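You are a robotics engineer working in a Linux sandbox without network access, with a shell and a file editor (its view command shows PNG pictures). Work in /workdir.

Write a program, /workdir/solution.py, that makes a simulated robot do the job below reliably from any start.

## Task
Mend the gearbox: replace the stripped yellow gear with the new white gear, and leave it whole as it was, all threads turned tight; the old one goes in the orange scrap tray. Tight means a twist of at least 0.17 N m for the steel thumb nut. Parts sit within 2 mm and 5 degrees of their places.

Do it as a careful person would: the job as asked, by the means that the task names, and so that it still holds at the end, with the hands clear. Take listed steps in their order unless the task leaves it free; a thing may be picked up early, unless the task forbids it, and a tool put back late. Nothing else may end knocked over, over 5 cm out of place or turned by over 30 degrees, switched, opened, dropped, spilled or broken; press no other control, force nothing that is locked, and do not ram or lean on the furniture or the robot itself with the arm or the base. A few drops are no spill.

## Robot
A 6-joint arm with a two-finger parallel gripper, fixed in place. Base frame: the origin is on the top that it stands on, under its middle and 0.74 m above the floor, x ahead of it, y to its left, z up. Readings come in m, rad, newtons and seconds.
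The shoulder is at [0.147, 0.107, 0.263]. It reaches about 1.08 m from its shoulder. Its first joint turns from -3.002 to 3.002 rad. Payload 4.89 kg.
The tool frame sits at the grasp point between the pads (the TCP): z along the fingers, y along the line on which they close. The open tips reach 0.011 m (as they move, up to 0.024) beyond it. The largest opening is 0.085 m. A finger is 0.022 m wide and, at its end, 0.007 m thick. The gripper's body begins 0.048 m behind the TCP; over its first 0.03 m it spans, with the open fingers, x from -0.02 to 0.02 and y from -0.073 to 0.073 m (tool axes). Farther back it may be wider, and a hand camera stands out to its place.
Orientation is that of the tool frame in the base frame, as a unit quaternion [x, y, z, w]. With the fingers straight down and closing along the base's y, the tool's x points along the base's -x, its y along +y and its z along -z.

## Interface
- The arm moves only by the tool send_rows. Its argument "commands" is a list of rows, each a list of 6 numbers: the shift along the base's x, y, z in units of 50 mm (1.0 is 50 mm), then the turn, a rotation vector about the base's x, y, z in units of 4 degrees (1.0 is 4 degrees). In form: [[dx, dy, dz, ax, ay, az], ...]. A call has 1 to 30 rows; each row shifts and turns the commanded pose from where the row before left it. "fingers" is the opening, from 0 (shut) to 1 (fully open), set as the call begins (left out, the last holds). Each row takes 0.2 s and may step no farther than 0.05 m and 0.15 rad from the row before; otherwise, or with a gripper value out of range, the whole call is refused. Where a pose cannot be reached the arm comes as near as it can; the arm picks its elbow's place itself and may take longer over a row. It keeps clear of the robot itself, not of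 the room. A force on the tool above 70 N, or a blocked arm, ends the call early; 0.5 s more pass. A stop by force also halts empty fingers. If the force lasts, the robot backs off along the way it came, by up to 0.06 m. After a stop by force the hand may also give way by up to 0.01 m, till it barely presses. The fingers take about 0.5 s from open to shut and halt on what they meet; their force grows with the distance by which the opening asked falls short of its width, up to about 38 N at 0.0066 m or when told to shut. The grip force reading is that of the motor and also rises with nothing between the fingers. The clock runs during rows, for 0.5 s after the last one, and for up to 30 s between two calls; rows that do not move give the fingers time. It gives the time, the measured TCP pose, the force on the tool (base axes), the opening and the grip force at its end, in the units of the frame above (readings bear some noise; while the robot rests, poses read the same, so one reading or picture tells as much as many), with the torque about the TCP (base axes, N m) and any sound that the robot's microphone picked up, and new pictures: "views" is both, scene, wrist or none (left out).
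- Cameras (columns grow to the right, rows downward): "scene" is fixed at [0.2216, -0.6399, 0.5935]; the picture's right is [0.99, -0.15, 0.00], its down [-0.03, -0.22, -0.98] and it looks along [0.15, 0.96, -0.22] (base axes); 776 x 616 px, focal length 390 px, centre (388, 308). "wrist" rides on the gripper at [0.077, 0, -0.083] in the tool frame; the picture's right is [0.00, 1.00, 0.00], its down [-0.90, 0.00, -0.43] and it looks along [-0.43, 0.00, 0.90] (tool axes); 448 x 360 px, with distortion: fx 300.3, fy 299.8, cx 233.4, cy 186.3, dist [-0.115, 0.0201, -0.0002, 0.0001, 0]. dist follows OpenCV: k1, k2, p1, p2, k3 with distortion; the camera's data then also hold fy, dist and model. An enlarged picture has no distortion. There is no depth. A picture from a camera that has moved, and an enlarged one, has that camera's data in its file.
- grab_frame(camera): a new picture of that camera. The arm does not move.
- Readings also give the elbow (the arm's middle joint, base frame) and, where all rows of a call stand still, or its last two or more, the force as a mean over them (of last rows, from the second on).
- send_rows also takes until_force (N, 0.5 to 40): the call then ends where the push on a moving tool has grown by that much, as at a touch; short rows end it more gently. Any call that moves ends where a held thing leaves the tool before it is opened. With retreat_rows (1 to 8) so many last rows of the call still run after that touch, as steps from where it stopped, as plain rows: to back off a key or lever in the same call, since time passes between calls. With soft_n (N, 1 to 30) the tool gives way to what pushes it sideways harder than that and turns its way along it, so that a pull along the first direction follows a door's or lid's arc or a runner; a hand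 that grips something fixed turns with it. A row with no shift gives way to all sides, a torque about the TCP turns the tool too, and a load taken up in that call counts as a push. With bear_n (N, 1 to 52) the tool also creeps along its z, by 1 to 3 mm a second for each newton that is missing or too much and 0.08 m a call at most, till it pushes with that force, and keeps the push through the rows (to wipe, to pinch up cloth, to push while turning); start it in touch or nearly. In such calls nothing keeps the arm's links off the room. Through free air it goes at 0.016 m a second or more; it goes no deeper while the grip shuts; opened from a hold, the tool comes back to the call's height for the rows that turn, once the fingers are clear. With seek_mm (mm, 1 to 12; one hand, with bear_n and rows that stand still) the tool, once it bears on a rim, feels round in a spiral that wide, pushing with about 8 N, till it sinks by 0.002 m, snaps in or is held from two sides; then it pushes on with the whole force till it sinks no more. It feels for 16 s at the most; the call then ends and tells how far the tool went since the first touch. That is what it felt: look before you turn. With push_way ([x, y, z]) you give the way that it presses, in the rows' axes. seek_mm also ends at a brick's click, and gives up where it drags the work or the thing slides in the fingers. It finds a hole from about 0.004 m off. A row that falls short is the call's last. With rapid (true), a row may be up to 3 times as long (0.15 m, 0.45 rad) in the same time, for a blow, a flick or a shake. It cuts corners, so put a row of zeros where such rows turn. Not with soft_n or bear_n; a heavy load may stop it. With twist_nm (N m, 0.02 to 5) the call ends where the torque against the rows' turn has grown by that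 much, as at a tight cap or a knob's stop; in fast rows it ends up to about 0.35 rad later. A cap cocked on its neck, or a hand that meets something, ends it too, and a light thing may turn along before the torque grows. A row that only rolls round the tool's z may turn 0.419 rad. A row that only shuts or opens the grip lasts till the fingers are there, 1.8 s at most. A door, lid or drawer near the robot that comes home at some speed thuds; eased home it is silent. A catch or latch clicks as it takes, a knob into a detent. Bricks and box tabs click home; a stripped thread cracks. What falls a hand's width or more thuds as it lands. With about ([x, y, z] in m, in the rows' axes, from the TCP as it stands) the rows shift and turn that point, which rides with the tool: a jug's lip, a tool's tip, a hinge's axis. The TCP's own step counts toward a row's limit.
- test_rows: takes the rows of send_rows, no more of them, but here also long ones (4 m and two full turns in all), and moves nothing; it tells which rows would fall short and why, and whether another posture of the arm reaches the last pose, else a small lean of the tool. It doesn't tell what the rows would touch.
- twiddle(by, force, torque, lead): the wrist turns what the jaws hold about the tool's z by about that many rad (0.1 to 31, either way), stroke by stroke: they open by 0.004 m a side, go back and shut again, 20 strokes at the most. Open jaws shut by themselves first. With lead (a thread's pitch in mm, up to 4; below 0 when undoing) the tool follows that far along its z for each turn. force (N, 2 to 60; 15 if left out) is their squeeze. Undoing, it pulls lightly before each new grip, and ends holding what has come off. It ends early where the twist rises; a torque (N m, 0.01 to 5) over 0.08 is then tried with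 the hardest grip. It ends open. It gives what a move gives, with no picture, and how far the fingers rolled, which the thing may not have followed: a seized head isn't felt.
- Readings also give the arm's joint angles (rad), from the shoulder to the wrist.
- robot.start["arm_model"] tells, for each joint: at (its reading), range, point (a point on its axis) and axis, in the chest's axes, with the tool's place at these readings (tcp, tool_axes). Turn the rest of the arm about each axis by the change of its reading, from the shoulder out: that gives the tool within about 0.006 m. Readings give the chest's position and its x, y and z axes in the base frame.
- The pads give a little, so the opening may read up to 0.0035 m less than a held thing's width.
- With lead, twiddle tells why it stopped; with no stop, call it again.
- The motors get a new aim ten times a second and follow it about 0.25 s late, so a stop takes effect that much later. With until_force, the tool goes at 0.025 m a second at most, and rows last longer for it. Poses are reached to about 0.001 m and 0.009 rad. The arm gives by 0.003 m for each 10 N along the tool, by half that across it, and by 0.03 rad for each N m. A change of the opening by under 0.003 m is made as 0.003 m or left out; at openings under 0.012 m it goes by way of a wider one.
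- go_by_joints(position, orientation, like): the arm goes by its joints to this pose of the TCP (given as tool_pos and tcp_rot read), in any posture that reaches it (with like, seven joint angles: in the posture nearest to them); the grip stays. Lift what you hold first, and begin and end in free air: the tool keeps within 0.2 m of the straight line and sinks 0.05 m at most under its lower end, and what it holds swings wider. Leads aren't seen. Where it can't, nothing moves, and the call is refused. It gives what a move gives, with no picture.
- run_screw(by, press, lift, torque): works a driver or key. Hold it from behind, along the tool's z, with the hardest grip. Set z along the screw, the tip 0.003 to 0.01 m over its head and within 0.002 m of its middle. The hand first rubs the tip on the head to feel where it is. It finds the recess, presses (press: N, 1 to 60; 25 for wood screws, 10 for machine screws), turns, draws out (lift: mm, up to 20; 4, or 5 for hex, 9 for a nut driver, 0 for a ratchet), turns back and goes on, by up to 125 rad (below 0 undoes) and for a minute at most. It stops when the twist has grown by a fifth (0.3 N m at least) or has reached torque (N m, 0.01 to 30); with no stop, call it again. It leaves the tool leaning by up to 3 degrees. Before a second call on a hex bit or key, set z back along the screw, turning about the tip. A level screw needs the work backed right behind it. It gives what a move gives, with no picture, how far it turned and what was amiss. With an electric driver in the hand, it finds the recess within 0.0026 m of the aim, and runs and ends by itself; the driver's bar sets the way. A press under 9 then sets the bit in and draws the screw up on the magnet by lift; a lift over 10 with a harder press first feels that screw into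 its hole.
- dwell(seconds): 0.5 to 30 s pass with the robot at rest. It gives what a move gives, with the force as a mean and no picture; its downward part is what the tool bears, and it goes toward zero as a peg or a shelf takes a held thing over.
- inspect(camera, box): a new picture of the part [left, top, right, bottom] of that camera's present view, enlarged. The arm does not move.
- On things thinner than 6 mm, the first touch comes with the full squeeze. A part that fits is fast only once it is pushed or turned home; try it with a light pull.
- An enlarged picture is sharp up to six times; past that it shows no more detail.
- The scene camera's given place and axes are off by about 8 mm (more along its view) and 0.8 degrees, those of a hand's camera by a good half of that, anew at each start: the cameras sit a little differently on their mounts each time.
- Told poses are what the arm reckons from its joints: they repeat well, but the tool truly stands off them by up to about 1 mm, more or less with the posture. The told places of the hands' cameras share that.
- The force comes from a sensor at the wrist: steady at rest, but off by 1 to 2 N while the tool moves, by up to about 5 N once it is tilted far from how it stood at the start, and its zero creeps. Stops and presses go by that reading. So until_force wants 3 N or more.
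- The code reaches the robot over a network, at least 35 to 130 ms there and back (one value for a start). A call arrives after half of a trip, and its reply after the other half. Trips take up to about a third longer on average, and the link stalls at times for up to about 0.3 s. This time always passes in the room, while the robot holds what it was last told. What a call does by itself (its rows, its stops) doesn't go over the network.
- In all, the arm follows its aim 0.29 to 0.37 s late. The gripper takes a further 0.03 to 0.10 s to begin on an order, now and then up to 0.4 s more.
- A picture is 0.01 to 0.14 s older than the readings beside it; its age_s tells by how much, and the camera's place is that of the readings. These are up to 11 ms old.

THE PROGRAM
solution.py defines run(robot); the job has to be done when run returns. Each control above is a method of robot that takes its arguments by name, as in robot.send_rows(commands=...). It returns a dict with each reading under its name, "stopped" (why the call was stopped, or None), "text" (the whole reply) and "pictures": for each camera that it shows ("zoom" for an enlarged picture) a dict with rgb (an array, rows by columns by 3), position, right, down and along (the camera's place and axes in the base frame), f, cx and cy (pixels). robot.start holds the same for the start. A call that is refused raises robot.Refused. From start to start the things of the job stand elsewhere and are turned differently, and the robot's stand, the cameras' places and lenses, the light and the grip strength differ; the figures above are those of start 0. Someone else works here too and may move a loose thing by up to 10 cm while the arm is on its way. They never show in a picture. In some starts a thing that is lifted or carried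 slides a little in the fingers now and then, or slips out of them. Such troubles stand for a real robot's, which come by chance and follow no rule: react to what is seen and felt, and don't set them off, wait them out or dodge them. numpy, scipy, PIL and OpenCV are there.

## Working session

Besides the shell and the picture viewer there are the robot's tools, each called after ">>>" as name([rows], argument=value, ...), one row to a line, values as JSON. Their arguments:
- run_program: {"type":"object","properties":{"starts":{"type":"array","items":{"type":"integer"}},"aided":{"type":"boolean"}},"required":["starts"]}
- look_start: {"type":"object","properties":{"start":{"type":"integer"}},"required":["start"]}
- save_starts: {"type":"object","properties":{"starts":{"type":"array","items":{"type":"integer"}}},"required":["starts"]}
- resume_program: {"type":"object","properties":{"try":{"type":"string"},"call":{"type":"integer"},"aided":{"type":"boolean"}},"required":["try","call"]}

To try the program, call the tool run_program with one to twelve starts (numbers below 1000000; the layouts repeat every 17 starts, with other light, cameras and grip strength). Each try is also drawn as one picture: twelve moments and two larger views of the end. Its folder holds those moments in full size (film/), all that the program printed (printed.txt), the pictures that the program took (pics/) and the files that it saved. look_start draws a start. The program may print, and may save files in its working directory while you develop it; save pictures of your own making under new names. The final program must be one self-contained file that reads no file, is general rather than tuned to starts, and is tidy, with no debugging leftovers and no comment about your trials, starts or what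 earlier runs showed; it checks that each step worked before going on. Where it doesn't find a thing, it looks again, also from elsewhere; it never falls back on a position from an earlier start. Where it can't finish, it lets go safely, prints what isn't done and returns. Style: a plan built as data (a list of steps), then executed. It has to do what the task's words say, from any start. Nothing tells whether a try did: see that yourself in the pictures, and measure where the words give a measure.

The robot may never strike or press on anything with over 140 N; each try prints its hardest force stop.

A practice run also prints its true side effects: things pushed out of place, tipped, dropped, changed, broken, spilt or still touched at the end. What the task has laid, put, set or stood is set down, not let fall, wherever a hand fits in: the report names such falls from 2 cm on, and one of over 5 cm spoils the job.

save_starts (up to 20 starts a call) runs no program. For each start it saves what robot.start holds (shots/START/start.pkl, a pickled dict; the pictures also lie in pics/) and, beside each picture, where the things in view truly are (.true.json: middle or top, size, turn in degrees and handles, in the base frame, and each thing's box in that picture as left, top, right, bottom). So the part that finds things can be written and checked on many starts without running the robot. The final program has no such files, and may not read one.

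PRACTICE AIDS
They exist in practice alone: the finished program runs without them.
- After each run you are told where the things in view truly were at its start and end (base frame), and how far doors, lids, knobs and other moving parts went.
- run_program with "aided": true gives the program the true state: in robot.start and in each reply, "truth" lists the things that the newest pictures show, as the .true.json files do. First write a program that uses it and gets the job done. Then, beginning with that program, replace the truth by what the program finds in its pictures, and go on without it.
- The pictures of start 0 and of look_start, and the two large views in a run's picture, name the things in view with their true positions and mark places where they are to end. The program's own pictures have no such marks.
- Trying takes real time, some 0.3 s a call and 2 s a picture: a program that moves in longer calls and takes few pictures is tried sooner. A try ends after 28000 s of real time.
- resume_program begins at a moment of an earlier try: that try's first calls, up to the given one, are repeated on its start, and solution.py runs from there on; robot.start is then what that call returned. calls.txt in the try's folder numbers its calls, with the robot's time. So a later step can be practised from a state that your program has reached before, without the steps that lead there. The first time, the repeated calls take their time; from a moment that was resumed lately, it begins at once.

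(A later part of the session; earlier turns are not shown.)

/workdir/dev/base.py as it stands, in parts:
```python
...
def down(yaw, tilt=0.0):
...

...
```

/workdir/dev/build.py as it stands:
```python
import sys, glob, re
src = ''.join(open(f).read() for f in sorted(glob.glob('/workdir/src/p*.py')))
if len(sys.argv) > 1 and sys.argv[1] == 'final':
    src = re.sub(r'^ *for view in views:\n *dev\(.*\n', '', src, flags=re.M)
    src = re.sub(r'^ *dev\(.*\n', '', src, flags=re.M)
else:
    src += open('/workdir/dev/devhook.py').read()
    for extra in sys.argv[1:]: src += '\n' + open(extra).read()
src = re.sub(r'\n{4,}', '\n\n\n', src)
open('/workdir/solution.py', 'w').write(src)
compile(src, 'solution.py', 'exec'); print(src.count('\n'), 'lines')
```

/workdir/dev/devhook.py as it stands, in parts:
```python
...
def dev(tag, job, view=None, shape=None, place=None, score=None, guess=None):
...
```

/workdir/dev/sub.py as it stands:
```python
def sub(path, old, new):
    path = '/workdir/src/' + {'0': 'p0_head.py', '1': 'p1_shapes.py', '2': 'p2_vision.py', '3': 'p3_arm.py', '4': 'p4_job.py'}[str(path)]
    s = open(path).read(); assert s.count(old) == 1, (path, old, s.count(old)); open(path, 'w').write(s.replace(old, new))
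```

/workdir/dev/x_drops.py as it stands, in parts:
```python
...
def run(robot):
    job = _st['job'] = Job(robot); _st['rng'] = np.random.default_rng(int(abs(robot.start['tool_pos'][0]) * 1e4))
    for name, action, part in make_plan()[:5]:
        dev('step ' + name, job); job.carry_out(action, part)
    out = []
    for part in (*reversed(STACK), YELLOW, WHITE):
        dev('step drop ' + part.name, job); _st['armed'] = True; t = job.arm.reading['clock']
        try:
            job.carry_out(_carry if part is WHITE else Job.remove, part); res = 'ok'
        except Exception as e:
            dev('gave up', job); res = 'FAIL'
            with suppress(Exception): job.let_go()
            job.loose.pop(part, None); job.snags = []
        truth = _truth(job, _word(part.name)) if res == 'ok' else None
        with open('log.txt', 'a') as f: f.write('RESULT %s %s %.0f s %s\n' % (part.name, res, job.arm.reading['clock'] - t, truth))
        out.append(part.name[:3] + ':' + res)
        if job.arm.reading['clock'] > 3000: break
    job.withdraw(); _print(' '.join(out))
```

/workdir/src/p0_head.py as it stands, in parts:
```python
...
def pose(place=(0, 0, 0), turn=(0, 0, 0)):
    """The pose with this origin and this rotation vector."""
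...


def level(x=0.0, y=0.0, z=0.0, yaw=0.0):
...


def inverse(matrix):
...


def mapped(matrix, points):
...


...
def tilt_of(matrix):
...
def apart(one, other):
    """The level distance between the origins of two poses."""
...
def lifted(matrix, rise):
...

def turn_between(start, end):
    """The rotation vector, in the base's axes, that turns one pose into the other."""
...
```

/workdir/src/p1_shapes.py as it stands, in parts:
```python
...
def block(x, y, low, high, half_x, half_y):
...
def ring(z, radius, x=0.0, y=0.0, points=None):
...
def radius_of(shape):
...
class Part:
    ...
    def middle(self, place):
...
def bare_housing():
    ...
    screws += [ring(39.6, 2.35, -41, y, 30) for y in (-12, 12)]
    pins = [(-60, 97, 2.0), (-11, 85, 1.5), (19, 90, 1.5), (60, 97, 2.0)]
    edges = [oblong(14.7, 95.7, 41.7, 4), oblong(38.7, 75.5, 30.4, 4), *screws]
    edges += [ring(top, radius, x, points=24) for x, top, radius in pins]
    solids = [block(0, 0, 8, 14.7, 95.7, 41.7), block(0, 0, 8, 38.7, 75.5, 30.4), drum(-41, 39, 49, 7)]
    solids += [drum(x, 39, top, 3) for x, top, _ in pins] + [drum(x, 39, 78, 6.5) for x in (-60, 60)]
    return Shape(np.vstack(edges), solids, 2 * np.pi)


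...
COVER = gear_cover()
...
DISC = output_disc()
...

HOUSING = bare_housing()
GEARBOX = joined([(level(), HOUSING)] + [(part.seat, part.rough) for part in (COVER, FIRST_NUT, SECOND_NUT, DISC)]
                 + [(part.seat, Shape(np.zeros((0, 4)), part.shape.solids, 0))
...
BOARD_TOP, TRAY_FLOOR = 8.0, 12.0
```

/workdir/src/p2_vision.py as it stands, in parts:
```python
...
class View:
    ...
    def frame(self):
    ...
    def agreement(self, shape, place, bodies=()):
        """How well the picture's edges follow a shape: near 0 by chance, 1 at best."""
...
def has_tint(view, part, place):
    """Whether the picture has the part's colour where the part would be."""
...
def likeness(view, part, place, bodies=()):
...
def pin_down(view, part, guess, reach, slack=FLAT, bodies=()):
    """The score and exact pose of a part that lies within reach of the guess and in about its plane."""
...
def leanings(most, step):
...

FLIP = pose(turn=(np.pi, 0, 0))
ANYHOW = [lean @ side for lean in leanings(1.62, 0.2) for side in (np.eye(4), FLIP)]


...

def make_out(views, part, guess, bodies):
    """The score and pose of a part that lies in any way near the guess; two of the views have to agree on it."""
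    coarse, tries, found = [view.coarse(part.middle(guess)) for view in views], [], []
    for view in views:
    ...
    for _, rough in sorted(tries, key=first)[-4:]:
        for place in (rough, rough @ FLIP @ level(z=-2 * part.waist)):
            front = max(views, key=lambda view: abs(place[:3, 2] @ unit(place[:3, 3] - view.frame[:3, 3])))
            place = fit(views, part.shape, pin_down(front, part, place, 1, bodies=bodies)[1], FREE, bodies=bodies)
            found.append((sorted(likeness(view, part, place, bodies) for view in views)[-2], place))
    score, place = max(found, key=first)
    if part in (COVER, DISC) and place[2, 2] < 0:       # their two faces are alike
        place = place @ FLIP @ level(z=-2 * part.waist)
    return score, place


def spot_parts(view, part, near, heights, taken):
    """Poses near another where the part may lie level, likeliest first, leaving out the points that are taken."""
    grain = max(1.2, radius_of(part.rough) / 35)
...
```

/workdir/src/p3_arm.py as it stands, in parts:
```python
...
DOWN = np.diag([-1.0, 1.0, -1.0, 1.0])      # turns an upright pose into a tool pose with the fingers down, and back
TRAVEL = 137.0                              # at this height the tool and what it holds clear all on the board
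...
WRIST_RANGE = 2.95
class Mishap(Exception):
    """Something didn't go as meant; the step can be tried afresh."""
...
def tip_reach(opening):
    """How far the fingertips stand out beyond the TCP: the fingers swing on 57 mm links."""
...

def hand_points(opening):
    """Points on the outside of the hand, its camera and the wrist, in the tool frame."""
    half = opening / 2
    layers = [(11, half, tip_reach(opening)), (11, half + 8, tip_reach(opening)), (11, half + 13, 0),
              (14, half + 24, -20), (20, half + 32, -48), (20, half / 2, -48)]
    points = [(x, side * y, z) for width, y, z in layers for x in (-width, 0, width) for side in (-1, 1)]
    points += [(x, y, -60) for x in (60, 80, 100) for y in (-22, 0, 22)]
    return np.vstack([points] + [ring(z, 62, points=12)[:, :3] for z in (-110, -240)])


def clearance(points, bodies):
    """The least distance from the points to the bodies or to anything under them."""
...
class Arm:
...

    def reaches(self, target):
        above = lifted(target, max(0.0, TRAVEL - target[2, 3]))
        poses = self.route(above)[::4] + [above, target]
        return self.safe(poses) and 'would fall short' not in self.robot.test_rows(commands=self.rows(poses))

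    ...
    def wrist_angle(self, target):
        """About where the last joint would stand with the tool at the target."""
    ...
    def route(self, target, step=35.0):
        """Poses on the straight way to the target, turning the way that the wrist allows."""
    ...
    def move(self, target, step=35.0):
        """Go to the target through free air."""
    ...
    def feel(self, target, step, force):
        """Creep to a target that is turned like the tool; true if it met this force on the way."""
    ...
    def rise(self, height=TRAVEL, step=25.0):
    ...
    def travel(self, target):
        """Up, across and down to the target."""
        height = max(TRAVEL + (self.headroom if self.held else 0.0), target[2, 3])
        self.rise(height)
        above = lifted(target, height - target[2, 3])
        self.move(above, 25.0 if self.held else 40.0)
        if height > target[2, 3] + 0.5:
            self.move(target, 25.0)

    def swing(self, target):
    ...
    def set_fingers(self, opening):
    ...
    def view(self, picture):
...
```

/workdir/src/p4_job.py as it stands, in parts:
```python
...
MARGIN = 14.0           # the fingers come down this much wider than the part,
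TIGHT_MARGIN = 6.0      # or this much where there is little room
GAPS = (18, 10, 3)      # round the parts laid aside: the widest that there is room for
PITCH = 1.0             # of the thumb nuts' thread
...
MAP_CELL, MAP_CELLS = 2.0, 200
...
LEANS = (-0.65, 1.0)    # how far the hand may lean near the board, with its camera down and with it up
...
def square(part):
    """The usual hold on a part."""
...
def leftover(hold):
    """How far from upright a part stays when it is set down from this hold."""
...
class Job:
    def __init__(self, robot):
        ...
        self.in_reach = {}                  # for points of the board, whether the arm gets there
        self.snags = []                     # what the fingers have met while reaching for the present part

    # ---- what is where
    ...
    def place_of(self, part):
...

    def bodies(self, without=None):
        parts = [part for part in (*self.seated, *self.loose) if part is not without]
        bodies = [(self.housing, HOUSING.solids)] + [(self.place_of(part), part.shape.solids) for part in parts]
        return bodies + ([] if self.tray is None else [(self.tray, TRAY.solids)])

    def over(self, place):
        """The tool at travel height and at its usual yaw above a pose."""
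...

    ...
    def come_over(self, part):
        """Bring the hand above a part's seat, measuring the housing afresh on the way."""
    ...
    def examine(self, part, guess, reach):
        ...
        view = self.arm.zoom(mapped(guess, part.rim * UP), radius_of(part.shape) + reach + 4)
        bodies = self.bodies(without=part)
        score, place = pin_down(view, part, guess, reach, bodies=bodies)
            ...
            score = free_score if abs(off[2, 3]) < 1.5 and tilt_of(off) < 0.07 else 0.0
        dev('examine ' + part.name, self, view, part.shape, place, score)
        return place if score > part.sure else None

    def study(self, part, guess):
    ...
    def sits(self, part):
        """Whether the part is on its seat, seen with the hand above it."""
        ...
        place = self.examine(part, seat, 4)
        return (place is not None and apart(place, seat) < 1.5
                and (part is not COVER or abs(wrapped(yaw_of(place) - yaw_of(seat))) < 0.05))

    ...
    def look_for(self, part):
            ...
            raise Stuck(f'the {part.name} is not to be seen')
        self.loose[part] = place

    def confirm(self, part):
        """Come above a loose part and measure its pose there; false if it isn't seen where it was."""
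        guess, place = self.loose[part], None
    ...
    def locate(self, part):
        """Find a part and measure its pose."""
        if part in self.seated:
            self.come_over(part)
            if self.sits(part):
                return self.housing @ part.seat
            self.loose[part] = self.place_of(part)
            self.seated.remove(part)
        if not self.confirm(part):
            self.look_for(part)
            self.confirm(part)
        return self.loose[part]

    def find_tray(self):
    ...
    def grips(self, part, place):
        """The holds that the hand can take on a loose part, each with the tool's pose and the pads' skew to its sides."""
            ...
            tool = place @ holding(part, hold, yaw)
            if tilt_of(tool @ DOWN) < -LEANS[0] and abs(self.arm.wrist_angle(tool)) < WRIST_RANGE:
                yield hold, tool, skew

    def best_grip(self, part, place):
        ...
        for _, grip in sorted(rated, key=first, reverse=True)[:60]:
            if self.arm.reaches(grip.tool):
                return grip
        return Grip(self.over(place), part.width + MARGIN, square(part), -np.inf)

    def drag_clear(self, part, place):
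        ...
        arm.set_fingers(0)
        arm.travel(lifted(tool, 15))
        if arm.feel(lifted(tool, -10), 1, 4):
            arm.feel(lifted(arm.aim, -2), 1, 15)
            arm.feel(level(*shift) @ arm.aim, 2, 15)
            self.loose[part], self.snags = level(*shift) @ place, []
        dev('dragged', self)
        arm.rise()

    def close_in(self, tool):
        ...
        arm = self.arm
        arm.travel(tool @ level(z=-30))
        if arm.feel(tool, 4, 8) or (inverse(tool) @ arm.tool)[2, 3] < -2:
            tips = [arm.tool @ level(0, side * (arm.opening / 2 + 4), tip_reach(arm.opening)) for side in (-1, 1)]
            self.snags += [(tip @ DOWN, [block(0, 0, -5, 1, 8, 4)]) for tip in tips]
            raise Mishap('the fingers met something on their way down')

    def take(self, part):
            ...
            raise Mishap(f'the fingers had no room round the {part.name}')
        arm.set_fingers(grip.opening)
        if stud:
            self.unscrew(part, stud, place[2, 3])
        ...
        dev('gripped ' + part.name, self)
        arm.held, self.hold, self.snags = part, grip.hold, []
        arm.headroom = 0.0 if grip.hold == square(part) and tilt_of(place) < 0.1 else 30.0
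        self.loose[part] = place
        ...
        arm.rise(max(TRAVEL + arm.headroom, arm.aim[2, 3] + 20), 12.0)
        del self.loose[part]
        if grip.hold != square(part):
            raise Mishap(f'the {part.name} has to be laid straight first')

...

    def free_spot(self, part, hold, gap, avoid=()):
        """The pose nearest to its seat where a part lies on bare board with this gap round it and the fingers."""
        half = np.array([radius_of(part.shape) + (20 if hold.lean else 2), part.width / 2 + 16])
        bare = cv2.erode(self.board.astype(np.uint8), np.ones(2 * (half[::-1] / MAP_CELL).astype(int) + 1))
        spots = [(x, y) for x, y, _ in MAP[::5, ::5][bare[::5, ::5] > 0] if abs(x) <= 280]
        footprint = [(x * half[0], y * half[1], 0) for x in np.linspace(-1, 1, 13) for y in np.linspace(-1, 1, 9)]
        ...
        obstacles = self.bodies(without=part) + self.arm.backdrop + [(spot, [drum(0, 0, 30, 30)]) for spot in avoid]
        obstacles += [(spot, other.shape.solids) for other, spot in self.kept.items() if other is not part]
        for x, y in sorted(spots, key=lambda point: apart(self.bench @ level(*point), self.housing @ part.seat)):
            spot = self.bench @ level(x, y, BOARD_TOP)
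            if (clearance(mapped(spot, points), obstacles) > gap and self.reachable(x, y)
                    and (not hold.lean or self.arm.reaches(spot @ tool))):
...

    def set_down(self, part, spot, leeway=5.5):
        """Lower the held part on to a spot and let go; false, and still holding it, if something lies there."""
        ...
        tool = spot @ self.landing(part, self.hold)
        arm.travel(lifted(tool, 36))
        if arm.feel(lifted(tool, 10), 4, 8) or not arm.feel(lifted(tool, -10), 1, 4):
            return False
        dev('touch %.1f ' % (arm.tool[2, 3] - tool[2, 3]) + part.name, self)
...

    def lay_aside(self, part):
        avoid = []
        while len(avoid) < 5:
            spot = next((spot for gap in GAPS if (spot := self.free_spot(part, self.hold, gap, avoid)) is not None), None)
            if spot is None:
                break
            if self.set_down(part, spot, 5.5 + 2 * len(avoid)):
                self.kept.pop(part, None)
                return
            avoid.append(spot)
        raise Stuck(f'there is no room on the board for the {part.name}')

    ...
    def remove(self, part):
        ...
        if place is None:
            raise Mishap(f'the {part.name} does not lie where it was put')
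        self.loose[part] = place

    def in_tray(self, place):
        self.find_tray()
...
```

```bash
cd /workdir && cp -r src src_019 && cat > /tmp/e.py <<'E'
from sub import sub
# ---- vision
sub(2, '''def make_out(views, part, guess, bodies):
    """The score and pose of a part that lies in any way near the guess; two of the views have to agree on it."""
''', '''def make_out(views, part, guess, bodies):
    """Scores and poses of a part that lies in any way near the guess; a score is one that most of the views give."""
''')
sub(2, '''        for place in (rough, rough @ FLIP @ level(z=-2 * part.waist)):
''', '''        for place in (rough, flipped(rough, part.waist)):
''')
sub(2, '''            found.append((sorted(likeness(view, part, place, bodies) for view in views)[-2], place))
    score, place = max(found, key=first)
    if part in (COVER, DISC) and place[2, 2] < 0:       # their two faces are alike
        place = place @ FLIP @ level(z=-2 * part.waist)
    return score, place
''', '''            if part in (COVER, DISC) and place[2, 2] < 0:       # their two faces are alike
                place = flipped(place, part.waist)
            fine = np.median([view.agreement(part.shape, place, bodies) * has_tint(view, part, place) for view in views])
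            bold = np.median([view.agreement(part.rough, place, bodies) for view in coarse])
            found.append(((fine + bold) / 2 if fine > 0.2 else fine, place))
    return found
''')
sub(2, '''FLIP = pose(turn=(np.pi, 0, 0))
ANYHOW = [lean @ side for lean in leanings(1.62, 0.2) for side in (np.eye(4), FLIP)]
''', '''ANYHOW = [side for lean in leanings(1.62, 0.2) for side in (lean, flipped(lean, 0))]
''')
sub(0, '''def turn_between(''', '''def flipped(matrix, height):
    """The pose turned upside down about the point at this height in it."""
    return matrix @ pose((0, 0, 2 * height), (np.pi, 0, 0))


def turn_between(''')
# ---- arm
sub(3, '''def hand_points(opening):
    """Points on the outside of the hand, its camera and the wrist, in the tool frame."""
    half = opening / 2
    layers = [(11, half, tip_reach(opening)), (11, half + 8, tip_reach(opening)), (11, half + 13, 0),
              (14, half + 24, -20), (20, half + 32, -48), (20, half / 2, -48)]
    points = [(x, side * y, z) for width, y, z in layers for x in (-width, 0, width) for side in (-1, 1)]
    points += [(x, y, -60) for x in (60, 80, 100) for y in (-22, 0, 22)]
    return np.vstack([points] + [ring(z, 62, points=12)[:, :3] for z in (-110, -240)])
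''', '''def hand_solids(opening):
    """Boxes round the fingers, the palm and the camera, in the tool frame."""
    half = opening / 2
    tiers = [(tip_reach(opening), 11, 4), (0, 11, 6.5), (-20, 14, 12)]
    fingers = [block(0, side * (half + y), -48, z, x, y) for z, x, y in tiers for side in (-1, 1)]
    return fingers + [block(0, 0, -110, -44, 20, half + 30), block(80, 0, -110, -60, 20, 22)]


def hand_points(opening):
    """Points on the front of the hand and round the wrist, in the tool frame."""
    front = [solid.middle + solid.half * (x, y, 1) for solid in hand_solids(opening) for x in (-1, 0, 1) for y in (-1, 1)]
    return np.vstack([front] + [ring(z, 62, points=12)[:, :3] for z in (-110, -240)])
''')
sub(3, '''    def reaches(self, target):
        above = lifted(target, max(0.0, TRAVEL - target[2, 3]))
        poses = self.route(above)[::4] + [above, target]
''', '''    def reaches(self, target, *further):
        above = lifted(target, max(0.0, TRAVEL - target[2, 3]))
        poses = self.route(above)[::4] + [above, target, *further]
''')
sub(3, '''        """Up, across and down to the target."""
''', '''        """Up, across and gently down to the target; true if something was met on the way down."""
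''')
sub(3, '''        if height > target[2, 3] + 0.5:
            self.move(target, 25.0)
''', '''        return height > target[2, 3] + 0.5 and self.feel(target, 5, 8)
''')
# ---- job
sub(4, '''        self.snags = []                     # what the fingers have met while reaching for the present part
''', '''        self.tried = []                     # the tool's poses in the grips that have failed on the present part
''')
sub(4, '''    def bodies(self, without=None):
        parts = [part for part in (*self.seated, *self.loose) if part is not without]
''', '''    def note_loose(self, part, place):
        self.loose[part] = place
        if part in self.seated:
            self.seated.remove(part)

    def note_seated(self, part):
        self.loose.pop(part, None)
        if part not in self.seated:
            self.seated.append(part)

    def bodies(self, *without):
        parts = [part for part in (*self.seated, *self.loose) if part not in without]
''')
import re
p='/workdir/src/p4_job.py'; s=open(p).read().replace('bodies(without=part)','bodies(part)'); open(p,'w').write(s)
sub(4, '''    def over(self, place):''', '''    def possible(self, part, place):
        """Whether a part can rest in this pose: not afloat, not sunk into anything fixed, not where another one is."""
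        outline, around = mapped(place, part.shape.edges[:, :3]), self.ground + self.arm.backdrop
        others = [other.middle(self.place_of(other)) for other in (*self.seated, *self.loose) if other is not part]
        return (clearance(outline, self.bodies(part) + around) < 6
                and clearance(outline, self.bodies(part, *self.loose) + around) > -4
                and all(np.linalg.norm(middle - part.middle(place)) > 4 for middle in others))

    def over(self, place):''')
sub(4, '''        dev('examine ' + part.name, self, view, part.shape, place, score)
        return place if score > part.sure else None
''', '''        if part.threaded:       # a nut looks much the same either way up
            score, place = max((score, place), pin_down(view, part, flipped(place, part.rim / 2), 1.5, bodies=bodies),
                               key=first)
        dev('examine ' + part.name, self, view, part.shape, place, score)
        return place if score > part.sure and self.possible(part, place) else None
''')
sub(4, '''        score, place = make_out(views, part, guess, self.bodies(part))
        dev('study ' + part.name, self, views, part.shape, place, score, guess)
        other = any(np.linalg.norm(self.place_of(each)[:3, 3] - place[:3, 3]) < 6
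                    for each in (*self.seated, *self.loose) if each is not part)
        return place if score > 0.8 * part.sure and not other else None
''', '''        found = make_out(views, part, guess, self.bodies(part))
        score, place = max(((score * self.possible(part, place), place) for score, place in found), key=first)
        dev('study ' + part.name, self, views, part.shape, place, score, guess)
        return place if score > 0.42 else None
''')
sub(4, '''        return (place is not None and apart(place, seat) < 1.5
''', '''        return (place is not None and np.linalg.norm((place - seat)[:3, 3]) < 1.5
''')
sub(4, '''        if part in self.seated:
            self.come_over(part)
            if self.sits(part):
                return self.housing @ part.seat
            self.loose[part] = self.place_of(part)
            self.seated.remove(part)
        if not self.confirm(part):
            self.look_for(part)
            self.confirm(part)
        return self.loose[part]
''', '''        if part in self.seated or not self.confirm(part):
            self.come_over(part)
            if self.sits(part):
                self.note_seated(part)
            else:
                self.note_loose(part, self.place_of(part))
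                self.look_for(part)
                self.confirm(part)
        return self.place_of(part)
''')
sub(4, '''        obstacles, rated = self.bodies(part) + self.arm.backdrop + self.snags, []
        for (hold, tool, skew), margin in product(self.grips(part, place), (MARGIN, TIGHT_MARGIN)):
            opening = part.width + margin
            room = min(8, clearance(mapped(tool, hand_points(opening)), obstacles),
''', '''        obstacles, pins, rated = self.bodies(part) + self.arm.backdrop, mapped(self.housing, PINS), []
        for (hold, tool, skew), margin in product(self.grips(part, place), (MARGIN, TIGHT_MARGIN)):
            opening = part.width + margin
            room = min(8, clearance(mapped(tool, hand_points(opening)), obstacles),
                       clearance(pins, [(tool, hand_solids(opening))]) - 3,
''')
sub(4, '''            if self.arm.reaches(grip.tool):
''', '''            if self.arm.reaches(grip.tool @ level(z=-STANDOFF), grip.tool):
''')
sub(4, '''            if tilt_of(tool @ DOWN) < -LEANS[0] and abs(self.arm.wrist_angle(tool)) < WRIST_RANGE:
                yield hold, tool, skew
''', '''            if (tilt_of(tool @ DOWN) < -LEANS[0] and abs(self.arm.wrist_angle(tool)) < WRIST_RANGE
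                    and not any(apart(tool, old) < 7 and abs(tool[:3, 1] @ old[:3, 1]) > 0.9 for old in self.tried)):
                yield hold, tool, skew
''')
sub(4, '''GAPS = (''', '''STANDOFF = 30.0         # from so far back the fingers come in along their own direction
GAPS = (''')
sub(4, '''        arm, obstacles = self.arm, self.bodies(part) + self.arm.backdrop + self.snags
''', '''        arm, obstacles = self.arm, self.bodies(part) + self.arm.backdrop
''')
sub(4, '''        arm.travel(lifted(tool, 15))
        if arm.feel(lifted(tool, -10), 1, 4):
            arm.feel(lifted(arm.aim, -2), 1, 15)
            arm.feel(level(*shift) @ arm.aim, 2, 15)
            self.loose[part], self.snags = level(*shift) @ place, []
''', '''        if not arm.travel(lifted(tool, 10)) and arm.feel(lifted(tool, -10), 1, 4):
            arm.feel(lifted(arm.aim, -3.5), 1, 15)
            arm.feel(level(*shift) @ arm.aim, 2, 15)
            self.loose[part], self.tried = level(*shift) @ place, []
''')
sub(4, '''        arm.travel(tool @ level(z=-30))
        if arm.feel(tool, 4, 8) or (inverse(tool) @ arm.tool)[2, 3] < -2:
            tips = [arm.tool @ level(0, side * (arm.opening / 2 + 4), tip_reach(arm.opening)) for side in (-1, 1)]
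            self.snags += [(tip @ DOWN, [block(0, 0, -5, 1, 8, 4)]) for tip in tips]
''', '''        if arm.travel(tool @ level(z=-STANDOFF)) or arm.feel(tool, 4, 8) or (inverse(tool) @ arm.tool)[2, 3] < -2:
''')
sub(4, '''        arm.set_fingers(grip.opening)
''', '''        self.tried.append(grip.tool)
        arm.set_fingers(grip.opening)
''')
sub(4, '''        arm.held, self.hold, self.snags = part, grip.hold, []
''', '''        arm.held, self.hold, self.tried = part, grip.hold, []
''')
sub(4, '''        self.loose[part] = place
        if part in self.seated:
            self.seated.remove(part)
        arm.rise(max(''', '''        self.note_loose(part, place)
        arm.rise(max(''')
sub(4, '''    def free_spot(self, part, hold, gap, avoid=()):
        """The pose nearest to its seat where a part lies on bare board with this gap round it and the fingers."""
        half = np.array([radius_of(part.shape) + (20 if hold.lean else 2), part.width / 2 + 16])
        bare = cv2.erode(self.board.astype(np.uint8), np.ones(2 * (half[::-1] / MAP_CELL).astype(int) + 1))
''', '''    def free_spot(self, part, hold, gap, yaw=0.0, avoid=()):
        """The pose nearest to its seat where a part lies on bare board with this gap round it and the fingers."""
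        half = np.array([radius_of(part.shape) + (14 if leftover(hold) else 2), part.width / 2 + 16])
        bare = cv2.erode(self.board.astype(np.uint8), np.ones(2 * (half[::1 if yaw else -1] / MAP_CELL).astype(int) + 1))
''')
sub(4, '''        obstacles += [(spot, other.shape.solids) for other, spot in self.kept.items() if other is not part]
''', '''        if hold == square(part):
            obstacles += [(spot, other.shape.solids) for other, spot in self.kept.items() if other is not part]
''')
sub(4, '''            spot = self.bench @ level(x, y, BOARD_TOP)
''', '''            spot = self.bench @ level(x, y, BOARD_TOP, yaw)
''')
sub(4, '''        arm.travel(lifted(tool, 36))
        if arm.feel(lifted(tool, 10), 4, 8) or not arm.feel(lifted(tool, -10), 1, 4):
''', '''        if arm.travel(lifted(tool, 10)) or not arm.feel(lifted(tool, -10), 1, 4):
''')
sub(4, '''        avoid = []
        while len(avoid) < 5:
            spot = next((spot for gap in GAPS if (spot := self.free_spot(part, self.hold, gap, avoid)) is not None), None)
            if spot is None:
                break
            if self.set_down(part, spot, 5.5 + 2 * len(avoid)):
                self.kept.pop(part, None)
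                return
            avoid.append(spot)
''', '''        avoid, yaws = [], (0.0, np.pi / 2, -np.pi / 2)
        for _ in range(6):
            spots = (self.free_spot(part, self.hold, gap, yaw, avoid) for yaw in yaws for gap in GAPS)
            spot = next((spot for spot in spots if spot is not None), None)
            if spot is None:
                self.kept = {}
            elif self.set_down(part, spot, 5.5 + 2 * len(avoid)):
                return
            else:
                avoid.append(spot)
''')
sub(4, '''            if part in self.seated:
                self.seated.remove(part)
            self.loose[part] = self.housing @ level(stud.seat[0, 3], 0, height)
''', '''            self.note_loose(part, self.housing @ level(stud.seat[0, 3], 0, height))
''')
sub(4, '''            raise Mishap(f'the {part.name} does not lie where it was put')
        self.loose[part] = place
''', '''            raise Mishap(f'the {part.name} does not lie where it was put')
        self.loose[part] = place
        self.kept.pop(part, None)
''')
sub(4, '''        del self.loose[part]
        self.seated.append(part)
''', '''        self.note_seated(part)
''')
sub(1, '''    pins = [(-60, 97, 2.0), (-11, 85, 1.5), (19, 90, 1.5), (60, 97, 2.0)]
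''', '')
sub(1, '''    edges += [ring(top, radius, x, points=24) for x, top, radius in pins]
''', '''    edges += [ring(top, radius, x, points=24) for (x, _, top), radius in zip(PINS, (2.0, 1.5, 1.5, 2.0))]
''')
sub(1, '''for x, top, _ in pins]''', '''for x, _, top in PINS]''')
sub(1, '''HOUSING = bare_housing()
''', '''PINS = [(-60, 0, 97), (-11, 0, 85), (19, 0, 90), (60, 0, 97)]       # the tops of the studs and shafts
HOUSING = bare_housing()
''')
E
PYTHONPATH=dev python /tmp/e.py && sed -i 's/job.snags = \[\]/job.tried = []/' dev/x_drops.py && python dev/build.py && grep -n "FLIP\|snags" src/*.py
```

```text
1503 lines
```

>>> run_program(starts=[201,202,203,204,205,206,207,208,209,214])

```text
start 201: the program ran to its end; ended at 1486 s after 466 calls; force stops 0; side effects: none; picture: runs/021_start201/film.png
truly, at the start (base frame, m): new white gear middle [0.791, 0.112, 0.017], turned 73.0 degrees; black gear middle [0.564, 0.095, 0.059], turned 0.0 degrees; aluminium gear middle [0.534, 0.095, 0.068], turned 0.0 degrees; steel output gear middle [0.564, 0.095, 0.082], turned 0.0 degrees; blue gear cover middle [0.545, 0.095, 0.082], turned 0.0 degrees; red output disc middle [0.564, 0.095, 0.092], turned 0.0 degrees; steel thumb nut middle [0.485, 0.095, 0.093], turned 0.0 degrees; steel thumb nut middle [0.605, 0.095, 0.093], turned 0.0 degrees; stripped yellow gear middle [0.534, 0.095, 0.05], turned 0.0 degrees; gear scrap top [0.305, 0.165, 0.012], turned 0.0 degrees; gearbox leaflet middle [0.531, 0.403, 0.133], turned -7.0 degrees; orange scrap tray middle [0.305, 0.165, 0.021], turned 0.0 degrees; teal t-shirt middle [0.071, 0.305, 0.039], its own corners (two of the hem, then the upper outer ends) [[0.152, 0.3, 0.006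], [0.076, 0.282, 0.005], [0.055, 0.403, 0.005], [0.132, 0.232, 0.007]], the middle of its top edge [-0.021, 0.358, 0.006], 17% lying open; gearbox housing middle [0.545, 0.095, 0.053], turned 0.0 degrees
truly, at the end (base frame, m): new white gear middle [0.534, 0.096, 0.05], turned 75.0 degrees; black gear middle [0.564, 0.096, 0.059], turned 0.0 degrees; aluminium gear middle [0.533, 0.096, 0.068], turned 0.0 degrees; steel output gear middle [0.563, 0.096, 0.082], turned 1.0 degrees; blue gear cover middle [0.544, 0.096, 0.082], turned 0.0 degrees; red output disc middle [0.564, 0.096, 0.092], turned 0.0 degrees; steel thumb nut middle [0.484, 0.096, 0.093], turned -105.0 degrees; steel thumb nut middle [0.604, 0.096, 0.093], turned -107.0 degrees; stripped yellow gear middle [0.305, 0.165, 0.021], turned 0.0 degrees; gear scrap top [0.305, 0.165, 0.012], turned 0.0 degrees; gearbox housing middle [0.544, 0.096, 0.053], turned 0.0 degrees; green work board middle [0.545, 0.075, 0.009], turned 0.0 degrees; gearbox leaflet middle [0.531, 0.403, 0.133], turned -7.0 degrees; orange scrap tray middle [0.305, 0.165, 0.021], turned 0.0 degrees
The gearbox is mended.

start 202: the program ran to its end; ended at 1457 s after 484 calls; force stops 0; side effects: none; picture: runs/021_start202/film.png
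truly, at the start (base frame, m): new white gear middle [0.687, 0.042, 0.017], turned 51.0 degrees; black gear middle [0.564, 0.095, 0.059], turned 0.0 degrees; aluminium gear middle [0.534, 0.095, 0.068], turned 0.0 degrees; steel output gear middle [0.564, 0.095, 0.082], turned 0.0 degrees; blue gear cover middle [0.545, 0.095, 0.082], turned 0.0 degrees; red output disc middle [0.564, 0.095, 0.092], turned 0.0 degrees; steel thumb nut middle [0.485, 0.095, 0.093], turned 0.0 degrees; steel thumb nut middle [0.605, 0.095, 0.093], turned 0.0 degrees; stripped yellow gear middle [0.534, 0.095, 0.05], turned 0.0 degrees; gear scrap top [0.305, 0.165, 0.012], turned 0.0 degrees; gearbox housing middle [0.545, 0.095, 0.053], turned 0.0 degrees; green work board middle [0.545, 0.075, 0.009], turned 0.0 degrees; gearbox leaflet middle [0.486, 0.403, 0.133], turned 9.0 degrees; orange scrap tray middle [0.305, 0.165, 0.021], turned 0.0 degrees
truly, at the end (base frame, m): new white gear middle [0.532, 0.096, 0.05], turned 52.0 degrees; black gear middle [0.562, 0.096, 0.059], turned 1.0 degrees; aluminium gear middle [0.532, 0.096, 0.068], turned 0.0 degrees; steel output gear middle [0.562, 0.096, 0.081], turned 1.0 degrees; blue gear cover middle [0.544, 0.096, 0.082], turned 0.0 degrees; red output disc middle [0.562, 0.096, 0.091], turned 0.0 degrees; steel thumb nut middle [0.483, 0.096, 0.093], turned -104.0 degrees; steel thumb nut middle [0.603, 0.096, 0.093], turned -107.0 degrees; stripped yellow gear middle [0.304, 0.164, 0.021], turned -1.0 degrees; gear scrap top [0.305, 0.165, 0.012], turned 0.0 degrees; gearbox housing middle [0.543, 0.096, 0.053], turned 0.0 degrees; green work board middle [0.545, 0.075, 0.009], turned 0.0 degrees; gearbox leaflet middle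 [0.486, 0.403, 0.133], turned 9.0 degrees; orange scrap tray middle [0.305, 0.165, 0.021], turned 0.0 degrees
The gearbox is mended.

start 203: the program ran to its end; ended at 1491 s after 486 calls; force stops 0; side effects: none; picture: runs/021_start203/film.png
truly, at the start (base frame, m): new white gear middle [0.721, 0.069, 0.017], turned 139.0 degrees; black gear middle [0.564, 0.095, 0.059], turned 0.0 degrees; aluminium gear middle [0.534, 0.095, 0.068], turned 0.0 degrees; steel output gear middle [0.564, 0.095, 0.082], turned 0.0 degrees; blue gear cover middle [0.545, 0.095, 0.082], turned 0.0 degrees; red output disc middle [0.564, 0.095, 0.092], turned 0.0 degrees; steel thumb nut middle [0.485, 0.095, 0.093], turned 0.0 degrees; steel thumb nut middle [0.605, 0.095, 0.093], turned 0.0 degrees; stripped yellow gear middle [0.534, 0.095, 0.05], turned 0.0 degrees; gear scrap top [0.305, 0.165, 0.012], turned 0.0 degrees; gearbox housing middle [0.545, 0.095, 0.053], turned 0.0 degrees; green work board middle [0.545, 0.075, 0.009], turned 0.0 degrees; orange scrap tray middle [0.305, 0.165, 0.021], turned 0.0 degrees
truly, at the end (base frame, m): new white gear middle [0.531, 0.095, 0.05], turned 136.0 degrees; black gear middle [0.561, 0.095, 0.059], turned 0.0 degrees; aluminium gear middle [0.531, 0.095, 0.068], turned 1.0 degrees; steel output gear middle [0.561, 0.095, 0.081], turned 0.0 degrees; blue gear cover middle [0.542, 0.095, 0.082], turned 0.0 degrees; red output disc middle [0.561, 0.095, 0.092], turned 0.0 degrees; steel thumb nut middle [0.482, 0.095, 0.093], turned -105.0 degrees; steel thumb nut middle [0.602, 0.095, 0.093], turned -104.0 degrees; stripped yellow gear middle [0.304, 0.164, 0.021], turned 0.0 degrees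; gear scrap top [0.305, 0.165, 0.012], turned 0.0 degrees; gearbox housing middle [0.542, 0.095, 0.053], turned 0.0 degrees; green work board middle [0.545, 0.075, 0.009], turned 0.0 degrees; gearbox leaflet middle [0.532, 0.392, 0.133], turned 6.0 degrees; orange scrap tray middle [0.305, 0.165, 0.021], turned 0.0 degrees
The gearbox is mended.

start 204: the program ran to its end; ended at 1476 s after 462 calls; force stops 0; side effects: none; picture: runs/021_start204/film.png
truly, at the start (base frame, m): new white gear middle [0.695, 0.044, 0.017], turned 160.0 degrees; black gear middle [0.564, 0.095, 0.059], turned 0.0 degrees; aluminium gear middle [0.534, 0.095, 0.068], turned 0.0 degrees; steel output gear middle [0.564, 0.095, 0.082], turned 0.0 degrees; blue gear cover middle [0.545, 0.095, 0.082], turned 0.0 degrees; red output disc middle [0.564, 0.095, 0.092], turned 0.0 degrees; steel thumb nut middle [0.485, 0.095, 0.093], turned 0.0 degrees; steel thumb nut middle [0.605, 0.095, 0.093], turned 0.0 degrees; stripped yellow gear middle [0.534, 0.095, 0.05], turned 0.0 degrees; gear scrap top [0.305, 0.165, 0.012], turned 0.0 degrees
truly, at the end (base frame, m): new white gear middle [0.531, 0.094, 0.05], turned 158.0 degrees; black gear middle [0.561, 0.094, 0.059], turned 0.0 degrees; aluminium gear middle [0.531, 0.094, 0.068], turned 1.0 degrees; steel output gear middle [0.561, 0.094, 0.082], turned 0.0 degrees; blue gear cover middle [0.542, 0.094, 0.082], turned 0.0 degrees; red output disc middle [0.561, 0.094, 0.091], turned 0.0 degrees; steel thumb nut middle [0.482, 0.094, 0.093], turned -105.0 degrees; steel thumb nut middle [0.602, 0.094, 0.093], turned -106.0 degrees; stripped yellow gear middle [0.305, 0.164, 0.021], turned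 0.0 degrees; gear scrap top [0.305, 0.165, 0.012], turned 0.0 degrees; gearbox housing middle [0.542, 0.094, 0.053], turned 0.0 degrees; green work board middle [0.545, 0.075, 0.009], turned 0.0 degrees; gearbox leaflet middle [0.536, 0.359, 0.133], turned 0.0 degrees; orange scrap tray middle [0.305, 0.165, 0.021], turned 0.0 degrees
The gearbox is mended.

start 205: the program ran to its end; ended at 1492 s after 481 calls; force stops 0; side effects: none; picture: runs/021_start205/film.png
truly, at the start (base frame, m): new white gear middle [0.842, 0.092, 0.017], turned -145.0 degrees; black gear middle [0.564, 0.095, 0.059], turned 0.0 degrees; aluminium gear middle [0.534, 0.095, 0.068], turned 0.0 degrees; steel output gear middle [0.564, 0.095, 0.082], turned 0.0 degrees; blue gear cover middle [0.545, 0.095, 0.082], turned 0.0 degrees; red output disc middle [0.564, 0.095, 0.092], turned 0.0 degrees; steel thumb nut middle [0.485, 0.095, 0.093], turned 0.0 degrees; steel thumb nut middle [0.605, 0.095, 0.093], turned 0.0 degrees; stripped yellow gear middle [0.534, 0.095, 0.05], turned 0.0 degrees; gear scrap top [0.305, 0.165, 0.012], turned 0.0 degrees; gearbox leaflet middle [0.494, 0.389, 0.133], turned -4.0 degrees; gearbox housing middle [0.545, 0.095, 0.053], turned 0.0 degrees; green work board middle [0.545, 0.075, 0.009], turned 0.0 degrees; orange scrap tray middle [0.305, 0.165, 0.021], turned 0.0 degrees
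truly, at the end (base frame, m): new white gear middle [0.533, 0.095, 0.05], turned -141.0 degrees; black gear middle [0.563, 0.095, 0.059], turned 1.0 degrees; aluminium gear middle [0.533, 0.095, 0.068], turned 1.0 degrees; steel output gear middle [0.563, 0.095, 0.081], turned -4.0 degrees; blue gear cover middle [0.543, 0.095, 0.082], turned 1.0 degrees; red output disc middle [0.563, 0.095, 0.092], turned 0.0 degrees; steel thumb nut middle [0.484, 0.094, 0.093], turned -106.0 degrees; steel thumb nut middle [0.604, 0.095, 0.093], turned -104.0 degrees; stripped yellow gear middle [0.306, 0.164, 0.021], turned -1.0 degrees; gear scrap top [0.305, 0.165, 0.012], turned 0.0 degrees; gearbox housing middle [0.544, 0.095, 0.053], turned 0.0 degrees; green work board middle [0.545, 0.075, 0.009], turned 0.0 degrees; gearbox leaflet middle [0.494, 0.389, 0.133], turned -4.0 degrees; orange scrap tray middle [0.305, 0.165, 0.021], turned 0.0 degrees
The gearbox is mended.

start 206: the program ran to its end; ended at 1522 s after 479 calls; force stops 0; side effects: none; picture: runs/021_start206/film.png
truly, at the start (base frame, m): new white gear middle [0.695, 0.059, 0.017], turned -111.0 degrees; black gear middle [0.564, 0.095, 0.059], turned 0.0 degrees; aluminium gear middle [0.534, 0.095, 0.068], turned 0.0 degrees; steel output gear middle [0.564, 0.095, 0.082], turned 0.0 degrees; blue gear cover middle [0.545, 0.095, 0.082], turned 0.0 degrees; red output disc middle [0.564, 0.095, 0.092], turned 0.0 degrees; steel thumb nut middle [0.485, 0.095, 0.093], turned 0.0 degrees; steel thumb nut middle [0.605, 0.095, 0.093], turned 0.0 degrees; stripped yellow gear middle [0.534, 0.095, 0.05], turned 0.0 degrees; gear scrap top [0.305, 0.165, 0.012],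 turned 0.0 degrees; gearbox housing middle [0.545, 0.095, 0.053], turned 0.0 degrees; green work board middle [0.545, 0.075, 0.009], turned 0.0 degrees
truly, at the end (base frame, m): new white gear middle [0.532, 0.095, 0.05], turned -113.0 degrees; black gear middle [0.562, 0.095, 0.059], turned 0.0 degrees; aluminium gear middle [0.532, 0.095, 0.068], turned 0.0 degrees; steel output gear middle [0.562, 0.095, 0.081], turned 0.0 degrees; blue gear cover middle [0.543, 0.095, 0.082], turned 0.0 degrees; red output disc middle [0.562, 0.095, 0.091], turned 0.0 degrees; steel thumb nut middle [0.483, 0.096, 0.093], turned -107.0 degrees; steel thumb nut middle [0.603, 0.095, 0.093], turned -106.0 degrees; stripped yellow gear middle [0.305, 0.165, 0.021], turned -1.0 degrees; gear scrap top [0.305, 0.165, 0.012], turned 0.0 degrees; gearbox housing middle [0.543, 0.095, 0.053], turned 0.0 degrees; green work board middle [0.545, 0.075, 0.009], turned 0.0 degrees; gearbox leaflet middle [0.446, 0.372, 0.133], turned -3.0 degrees; orange scrap tray middle [0.305, 0.165, 0.021], turned 0.0 degrees
The gearbox is mended.

start 207: the program ran to its end; ended at 1484 s after 470 calls; force stops 0; side effects: none; picture: runs/021_start207/film.png
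truly, at the start (base frame, m): new white gear middle [0.84, 0.1, 0.017], turned 24.0 degrees; black gear middle [0.564, 0.095, 0.059], turned 0.0 degrees; aluminium gear middle [0.534, 0.095, 0.068], turned 0.0 degrees; steel output gear middle [0.564, 0.095, 0.082], turned 0.0 degrees; blue gear cover middle [0.545, 0.095, 0.082], turned 0.0 degrees; red output disc middle [0.564, 0.095, 0.092], turned 0.0 degrees; steel thumb nut middle [0.485, 0.095, 0.093], turned 0.0 degrees; steel thumb nut middle [0.605, 0.095, 0.093], turned 0.0 degrees; stripped yellow gear middle [0.534, 0.095, 0.05], turned 0.0 degrees; gear scrap top [0.305, 0.165, 0.012], turned 0.0 degrees; gearbox housing middle [0.545, 0.095, 0.053], turned 0.0 degrees; green work board middle [0.545, 0.075, 0.009], turned 0.0 degrees
truly, at the end (base frame, m): new white gear middle [0.531, 0.095, 0.05], turned 23.0 degrees; black gear middle [0.561, 0.095, 0.059], turned 0.0 degrees; aluminium gear middle [0.531, 0.095, 0.068], turned 1.0 degrees; steel output gear middle [0.562, 0.095, 0.082], turned 0.0 degrees; blue gear cover middle [0.543, 0.095, 0.082], turned 0.0 degrees; red output disc middle [0.562, 0.095, 0.092], turned 0.0 degrees; steel thumb nut middle [0.482, 0.095, 0.093], turned 100.0 degrees; steel thumb nut middle [0.602, 0.095, 0.093], turned -108.0 degrees; stripped yellow gear middle [0.306, 0.165, 0.021], turned 0.0 degrees; gear scrap top [0.305, 0.165, 0.012], turned 0.0 degrees; gearbox housing middle [0.542, 0.095, 0.053], turned 0.0 degrees; green work board middle [0.545, 0.075, 0.009], turned 0.0 degrees; gearbox leaflet middle [0.509, 0.409, 0.133], turned 3.0 degrees; orange scrap tray middle [0.305, 0.165, 0.021], turned 0.0 degrees
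The gearbox is mended.

start 208: the program ran to its end; ended at 2013 s after 696 calls; force stops 0; side effects: none; picture: runs/021_start208/film.png
truly, at the start (base frame, m): new white gear middle [0.864, 0.122, 0.015], turned 55.0 degrees; black gear middle [0.564, 0.095, 0.059], turned 0.0 degrees; aluminium gear middle [0.534, 0.095, 0.068], turned 0.0 degrees; steel output gear middle [0.564, 0.095, 0.082], turned 0.0 degrees; blue gear cover middle [0.545, 0.095, 0.082], turned 0.0 degrees; red output disc middle [0.564, 0.095, 0.092], turned 0.0 degrees; steel thumb nut middle [0.485, 0.095, 0.093], turned 0.0 degrees; steel thumb nut middle [0.605, 0.095, 0.093], turned 0.0 degrees; stripped yellow gear middle [0.534, 0.095, 0.05], turned 0.0 degrees; gear scrap top [0.305, 0.165, 0.012], turned 0.0 degrees; orange scrap tray middle [0.305, 0.165, 0.021], turned 0.0 degrees; gearbox leaflet middle [0.62, 0.347, 0.133], turned 0.0 degrees; teal t-shirt middle [0.071, 0.305, 0.039], its own corners (two of the hem, then the upper outer ends) [[0.152, 0.3, 0.006], [0.076, 0.282, 0.005], [0.055, 0.403, 0.005], [0.132, 0.232, 0.007]], the middle of its top edge [-0.021, 0.358, 0.006], 17% lying open; gearbox housing middle [0.545, 0.095, 0.053], turned 0.0 degrees; white basket middle [0.08, 0.315, 0.04], turned 90.0 degrees; green work board middle [0.545, 0.075, 0.009], turned 0.0 degrees
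truly, at the end (base frame, m): new white gear middle [0.532, 0.096, 0.05], turned 52.0 degrees; black gear middle [0.562, 0.095, 0.059], turned 0.0 degrees; aluminium gear middle [0.532, 0.096, 0.068], turned -1.0 degrees; steel output gear middle [0.562, 0.095, 0.082], turned 0.0 degrees; blue gear cover middle [0.544, 0.096, 0.082], turned -1.0 degrees; red output disc middle [0.562, 0.096, 0.092], turned 0.0 degrees; steel thumb nut middle [0.483, 0.096, 0.093], turned -43.0 degrees; steel thumb nut middle [0.603, 0.095, 0.093], turned -107.0 degrees; stripped yellow gear middle [0.304, 0.165, 0.021], turned 0.0 degrees; gear scrap top [0.305, 0.165, 0.012], turned 0.0 degrees; gearbox housing middle [0.543, 0.096, 0.053], turned -1.0 degrees; green work board middle [0.545, 0.075, 0.009], turned 0.0 degrees; gearbox leaflet middle [0.62, 0.347, 0.133], turned 0.0 degrees; orange scrap tray middle [0.305, 0.165, 0.021], turned 0.0 degrees
The gearbox is mended.

start 209: the program ran to its end; ended at 1537 s after 489 calls; force stops 0; side effects: none; picture: runs/021_start209/film.png
truly, at the start (base frame, m): new white gear middle [0.702, 0.045, 0.017], turned 111.0 degrees; black gear middle [0.564, 0.095, 0.059], turned 0.0 degrees; aluminium gear middle [0.534, 0.095, 0.068], turned 0.0 degrees; steel output gear middle [0.564, 0.095, 0.082], turned 0.0 degrees; blue gear cover middle [0.545, 0.095, 0.082], turned 0.0 degrees; red output disc middle [0.564, 0.095, 0.092], turned 0.0 degrees; steel thumb nut middle [0.485, 0.095, 0.093], turned 0.0 degrees; steel thumb nut middle [0.605, 0.095, 0.093], turned 0.0 degrees; stripped yellow gear middle [0.534, 0.095, 0.05], turned 0.0 degrees; gear scrap top [0.305, 0.165, 0.012], turned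 0.0 degrees; gearbox leaflet middle [0.47, 0.388, 0.133], turned -1.0 degrees
truly, at the end (base frame, m): new white gear middle [0.533, 0.094, 0.05], turned 113.0 degrees; black gear middle [0.563, 0.095, 0.059], turned 1.0 degrees; aluminium gear middle [0.533, 0.094, 0.068], turned 0.0 degrees; steel output gear middle [0.563, 0.095, 0.082], turned 7.0 degrees; blue gear cover middle [0.544, 0.094, 0.082], turned 1.0 degrees; red output disc middle [0.563, 0.095, 0.091], turned 0.0 degrees; steel thumb nut middle [0.484, 0.094, 0.093], turned -71.0 degrees; steel thumb nut middle [0.604, 0.095, 0.093], turned -105.0 degrees; stripped yellow gear middle [0.305, 0.164, 0.021], turned 0.0 degrees; gear scrap top [0.305, 0.165, 0.012], turned 0.0 degrees; gearbox housing middle [0.544, 0.094, 0.053], turned 0.0 degrees; green work board middle [0.545, 0.075, 0.009], turned 0.0 degrees; gearbox leaflet middle [0.47, 0.388, 0.133], turned -1.0 degrees; orange scrap tray middle [0.305, 0.165, 0.021], turned 0.0 degrees
The gearbox is mended.

start 214: the program ran to its end; ended at 844 s after 284 calls; force stops 0; side effects: none; picture: runs/021_start214/film.png
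truly, at the start (base frame, m): new white gear middle [0.082, -0.68, 0.017], turned 102.0 degrees; black gear middle [0.095, -0.514, 0.059], turned -90.0 degrees; aluminium gear middle [0.095, -0.484, 0.068], turned -90.0 degrees; steel output gear middle [0.095, -0.514, 0.082], turned -90.0 degrees; blue gear cover middle [0.095, -0.495, 0.082], turned -90.0 degrees; red output disc middle [0.095, -0.514, 0.092], turned -90.0 degrees; steel thumb nut middle [0.095, -0.435, 0.093], turned -90.0 degrees; steel thumb nut middle [0.095, -0.555, 0.093], turned -90.0 degrees; stripped yellow gear middle [0.095, -0.484, 0.05], turned -90.0 degrees; gear scrap top [0.165, -0.255, 0.012], turned -90.0 degrees
truly, at the end (base frame, m): new white gear middle [0.082, -0.68, 0.017], turned 102.0 degrees; black gear middle [0.115, -0.746, 0.017], turned -90.0 degrees; aluminium gear middle [-0.045, -0.674, 0.017], turned -90.0 degrees; steel output gear middle [0.004, -0.755, 0.022], turned 0.0 degrees; blue gear cover middle [0.015, -0.635, 0.012], turned -90.0 degrees; red output disc middle [-0.046, -0.725, 0.013], turned -90.0 degrees; steel thumb nut middle [0.044, -0.773, 0.015], turned -172.0 degrees; steel thumb nut middle [-0.036, -0.775, 0.015], turned -172.0 degrees; stripped yellow gear middle [0.164, -0.255, 0.021], turned -90.0 degrees; gear scrap top [0.165, -0.255, 0.012], turned -90.0 degrees; orange scrap tray middle [0.165, -0.255, 0.021], turned -90.0 degrees; gearbox leaflet middle [0.366, -0.435, 0.133], turned -85.0 degrees; gearbox housing middle [0.095, -0.494, 0.053], turned -90.0 degrees; teal t-shirt middle [0.305, -0.021, 0.039], its own corners (two of the hem, then the upper outer ends) [[0.3, -0.102, 0.006], [0.282, -0.026, 0.005], [0.403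, -0.004, 0.005], [0.232, -0.082, 0.007]], the middle of its top edge [0.358, 0.071, 0.006], 17% lying open; white basket middle [0.315, -0.03, 0.04], turned 0.0 degrees; green work board middle [0.075, -0.495, 0.009], turned -90.0 degrees
Gave up: there is no room on the board for the yellow gear. Not done: put the yellow gear in the scrap tray; p
```

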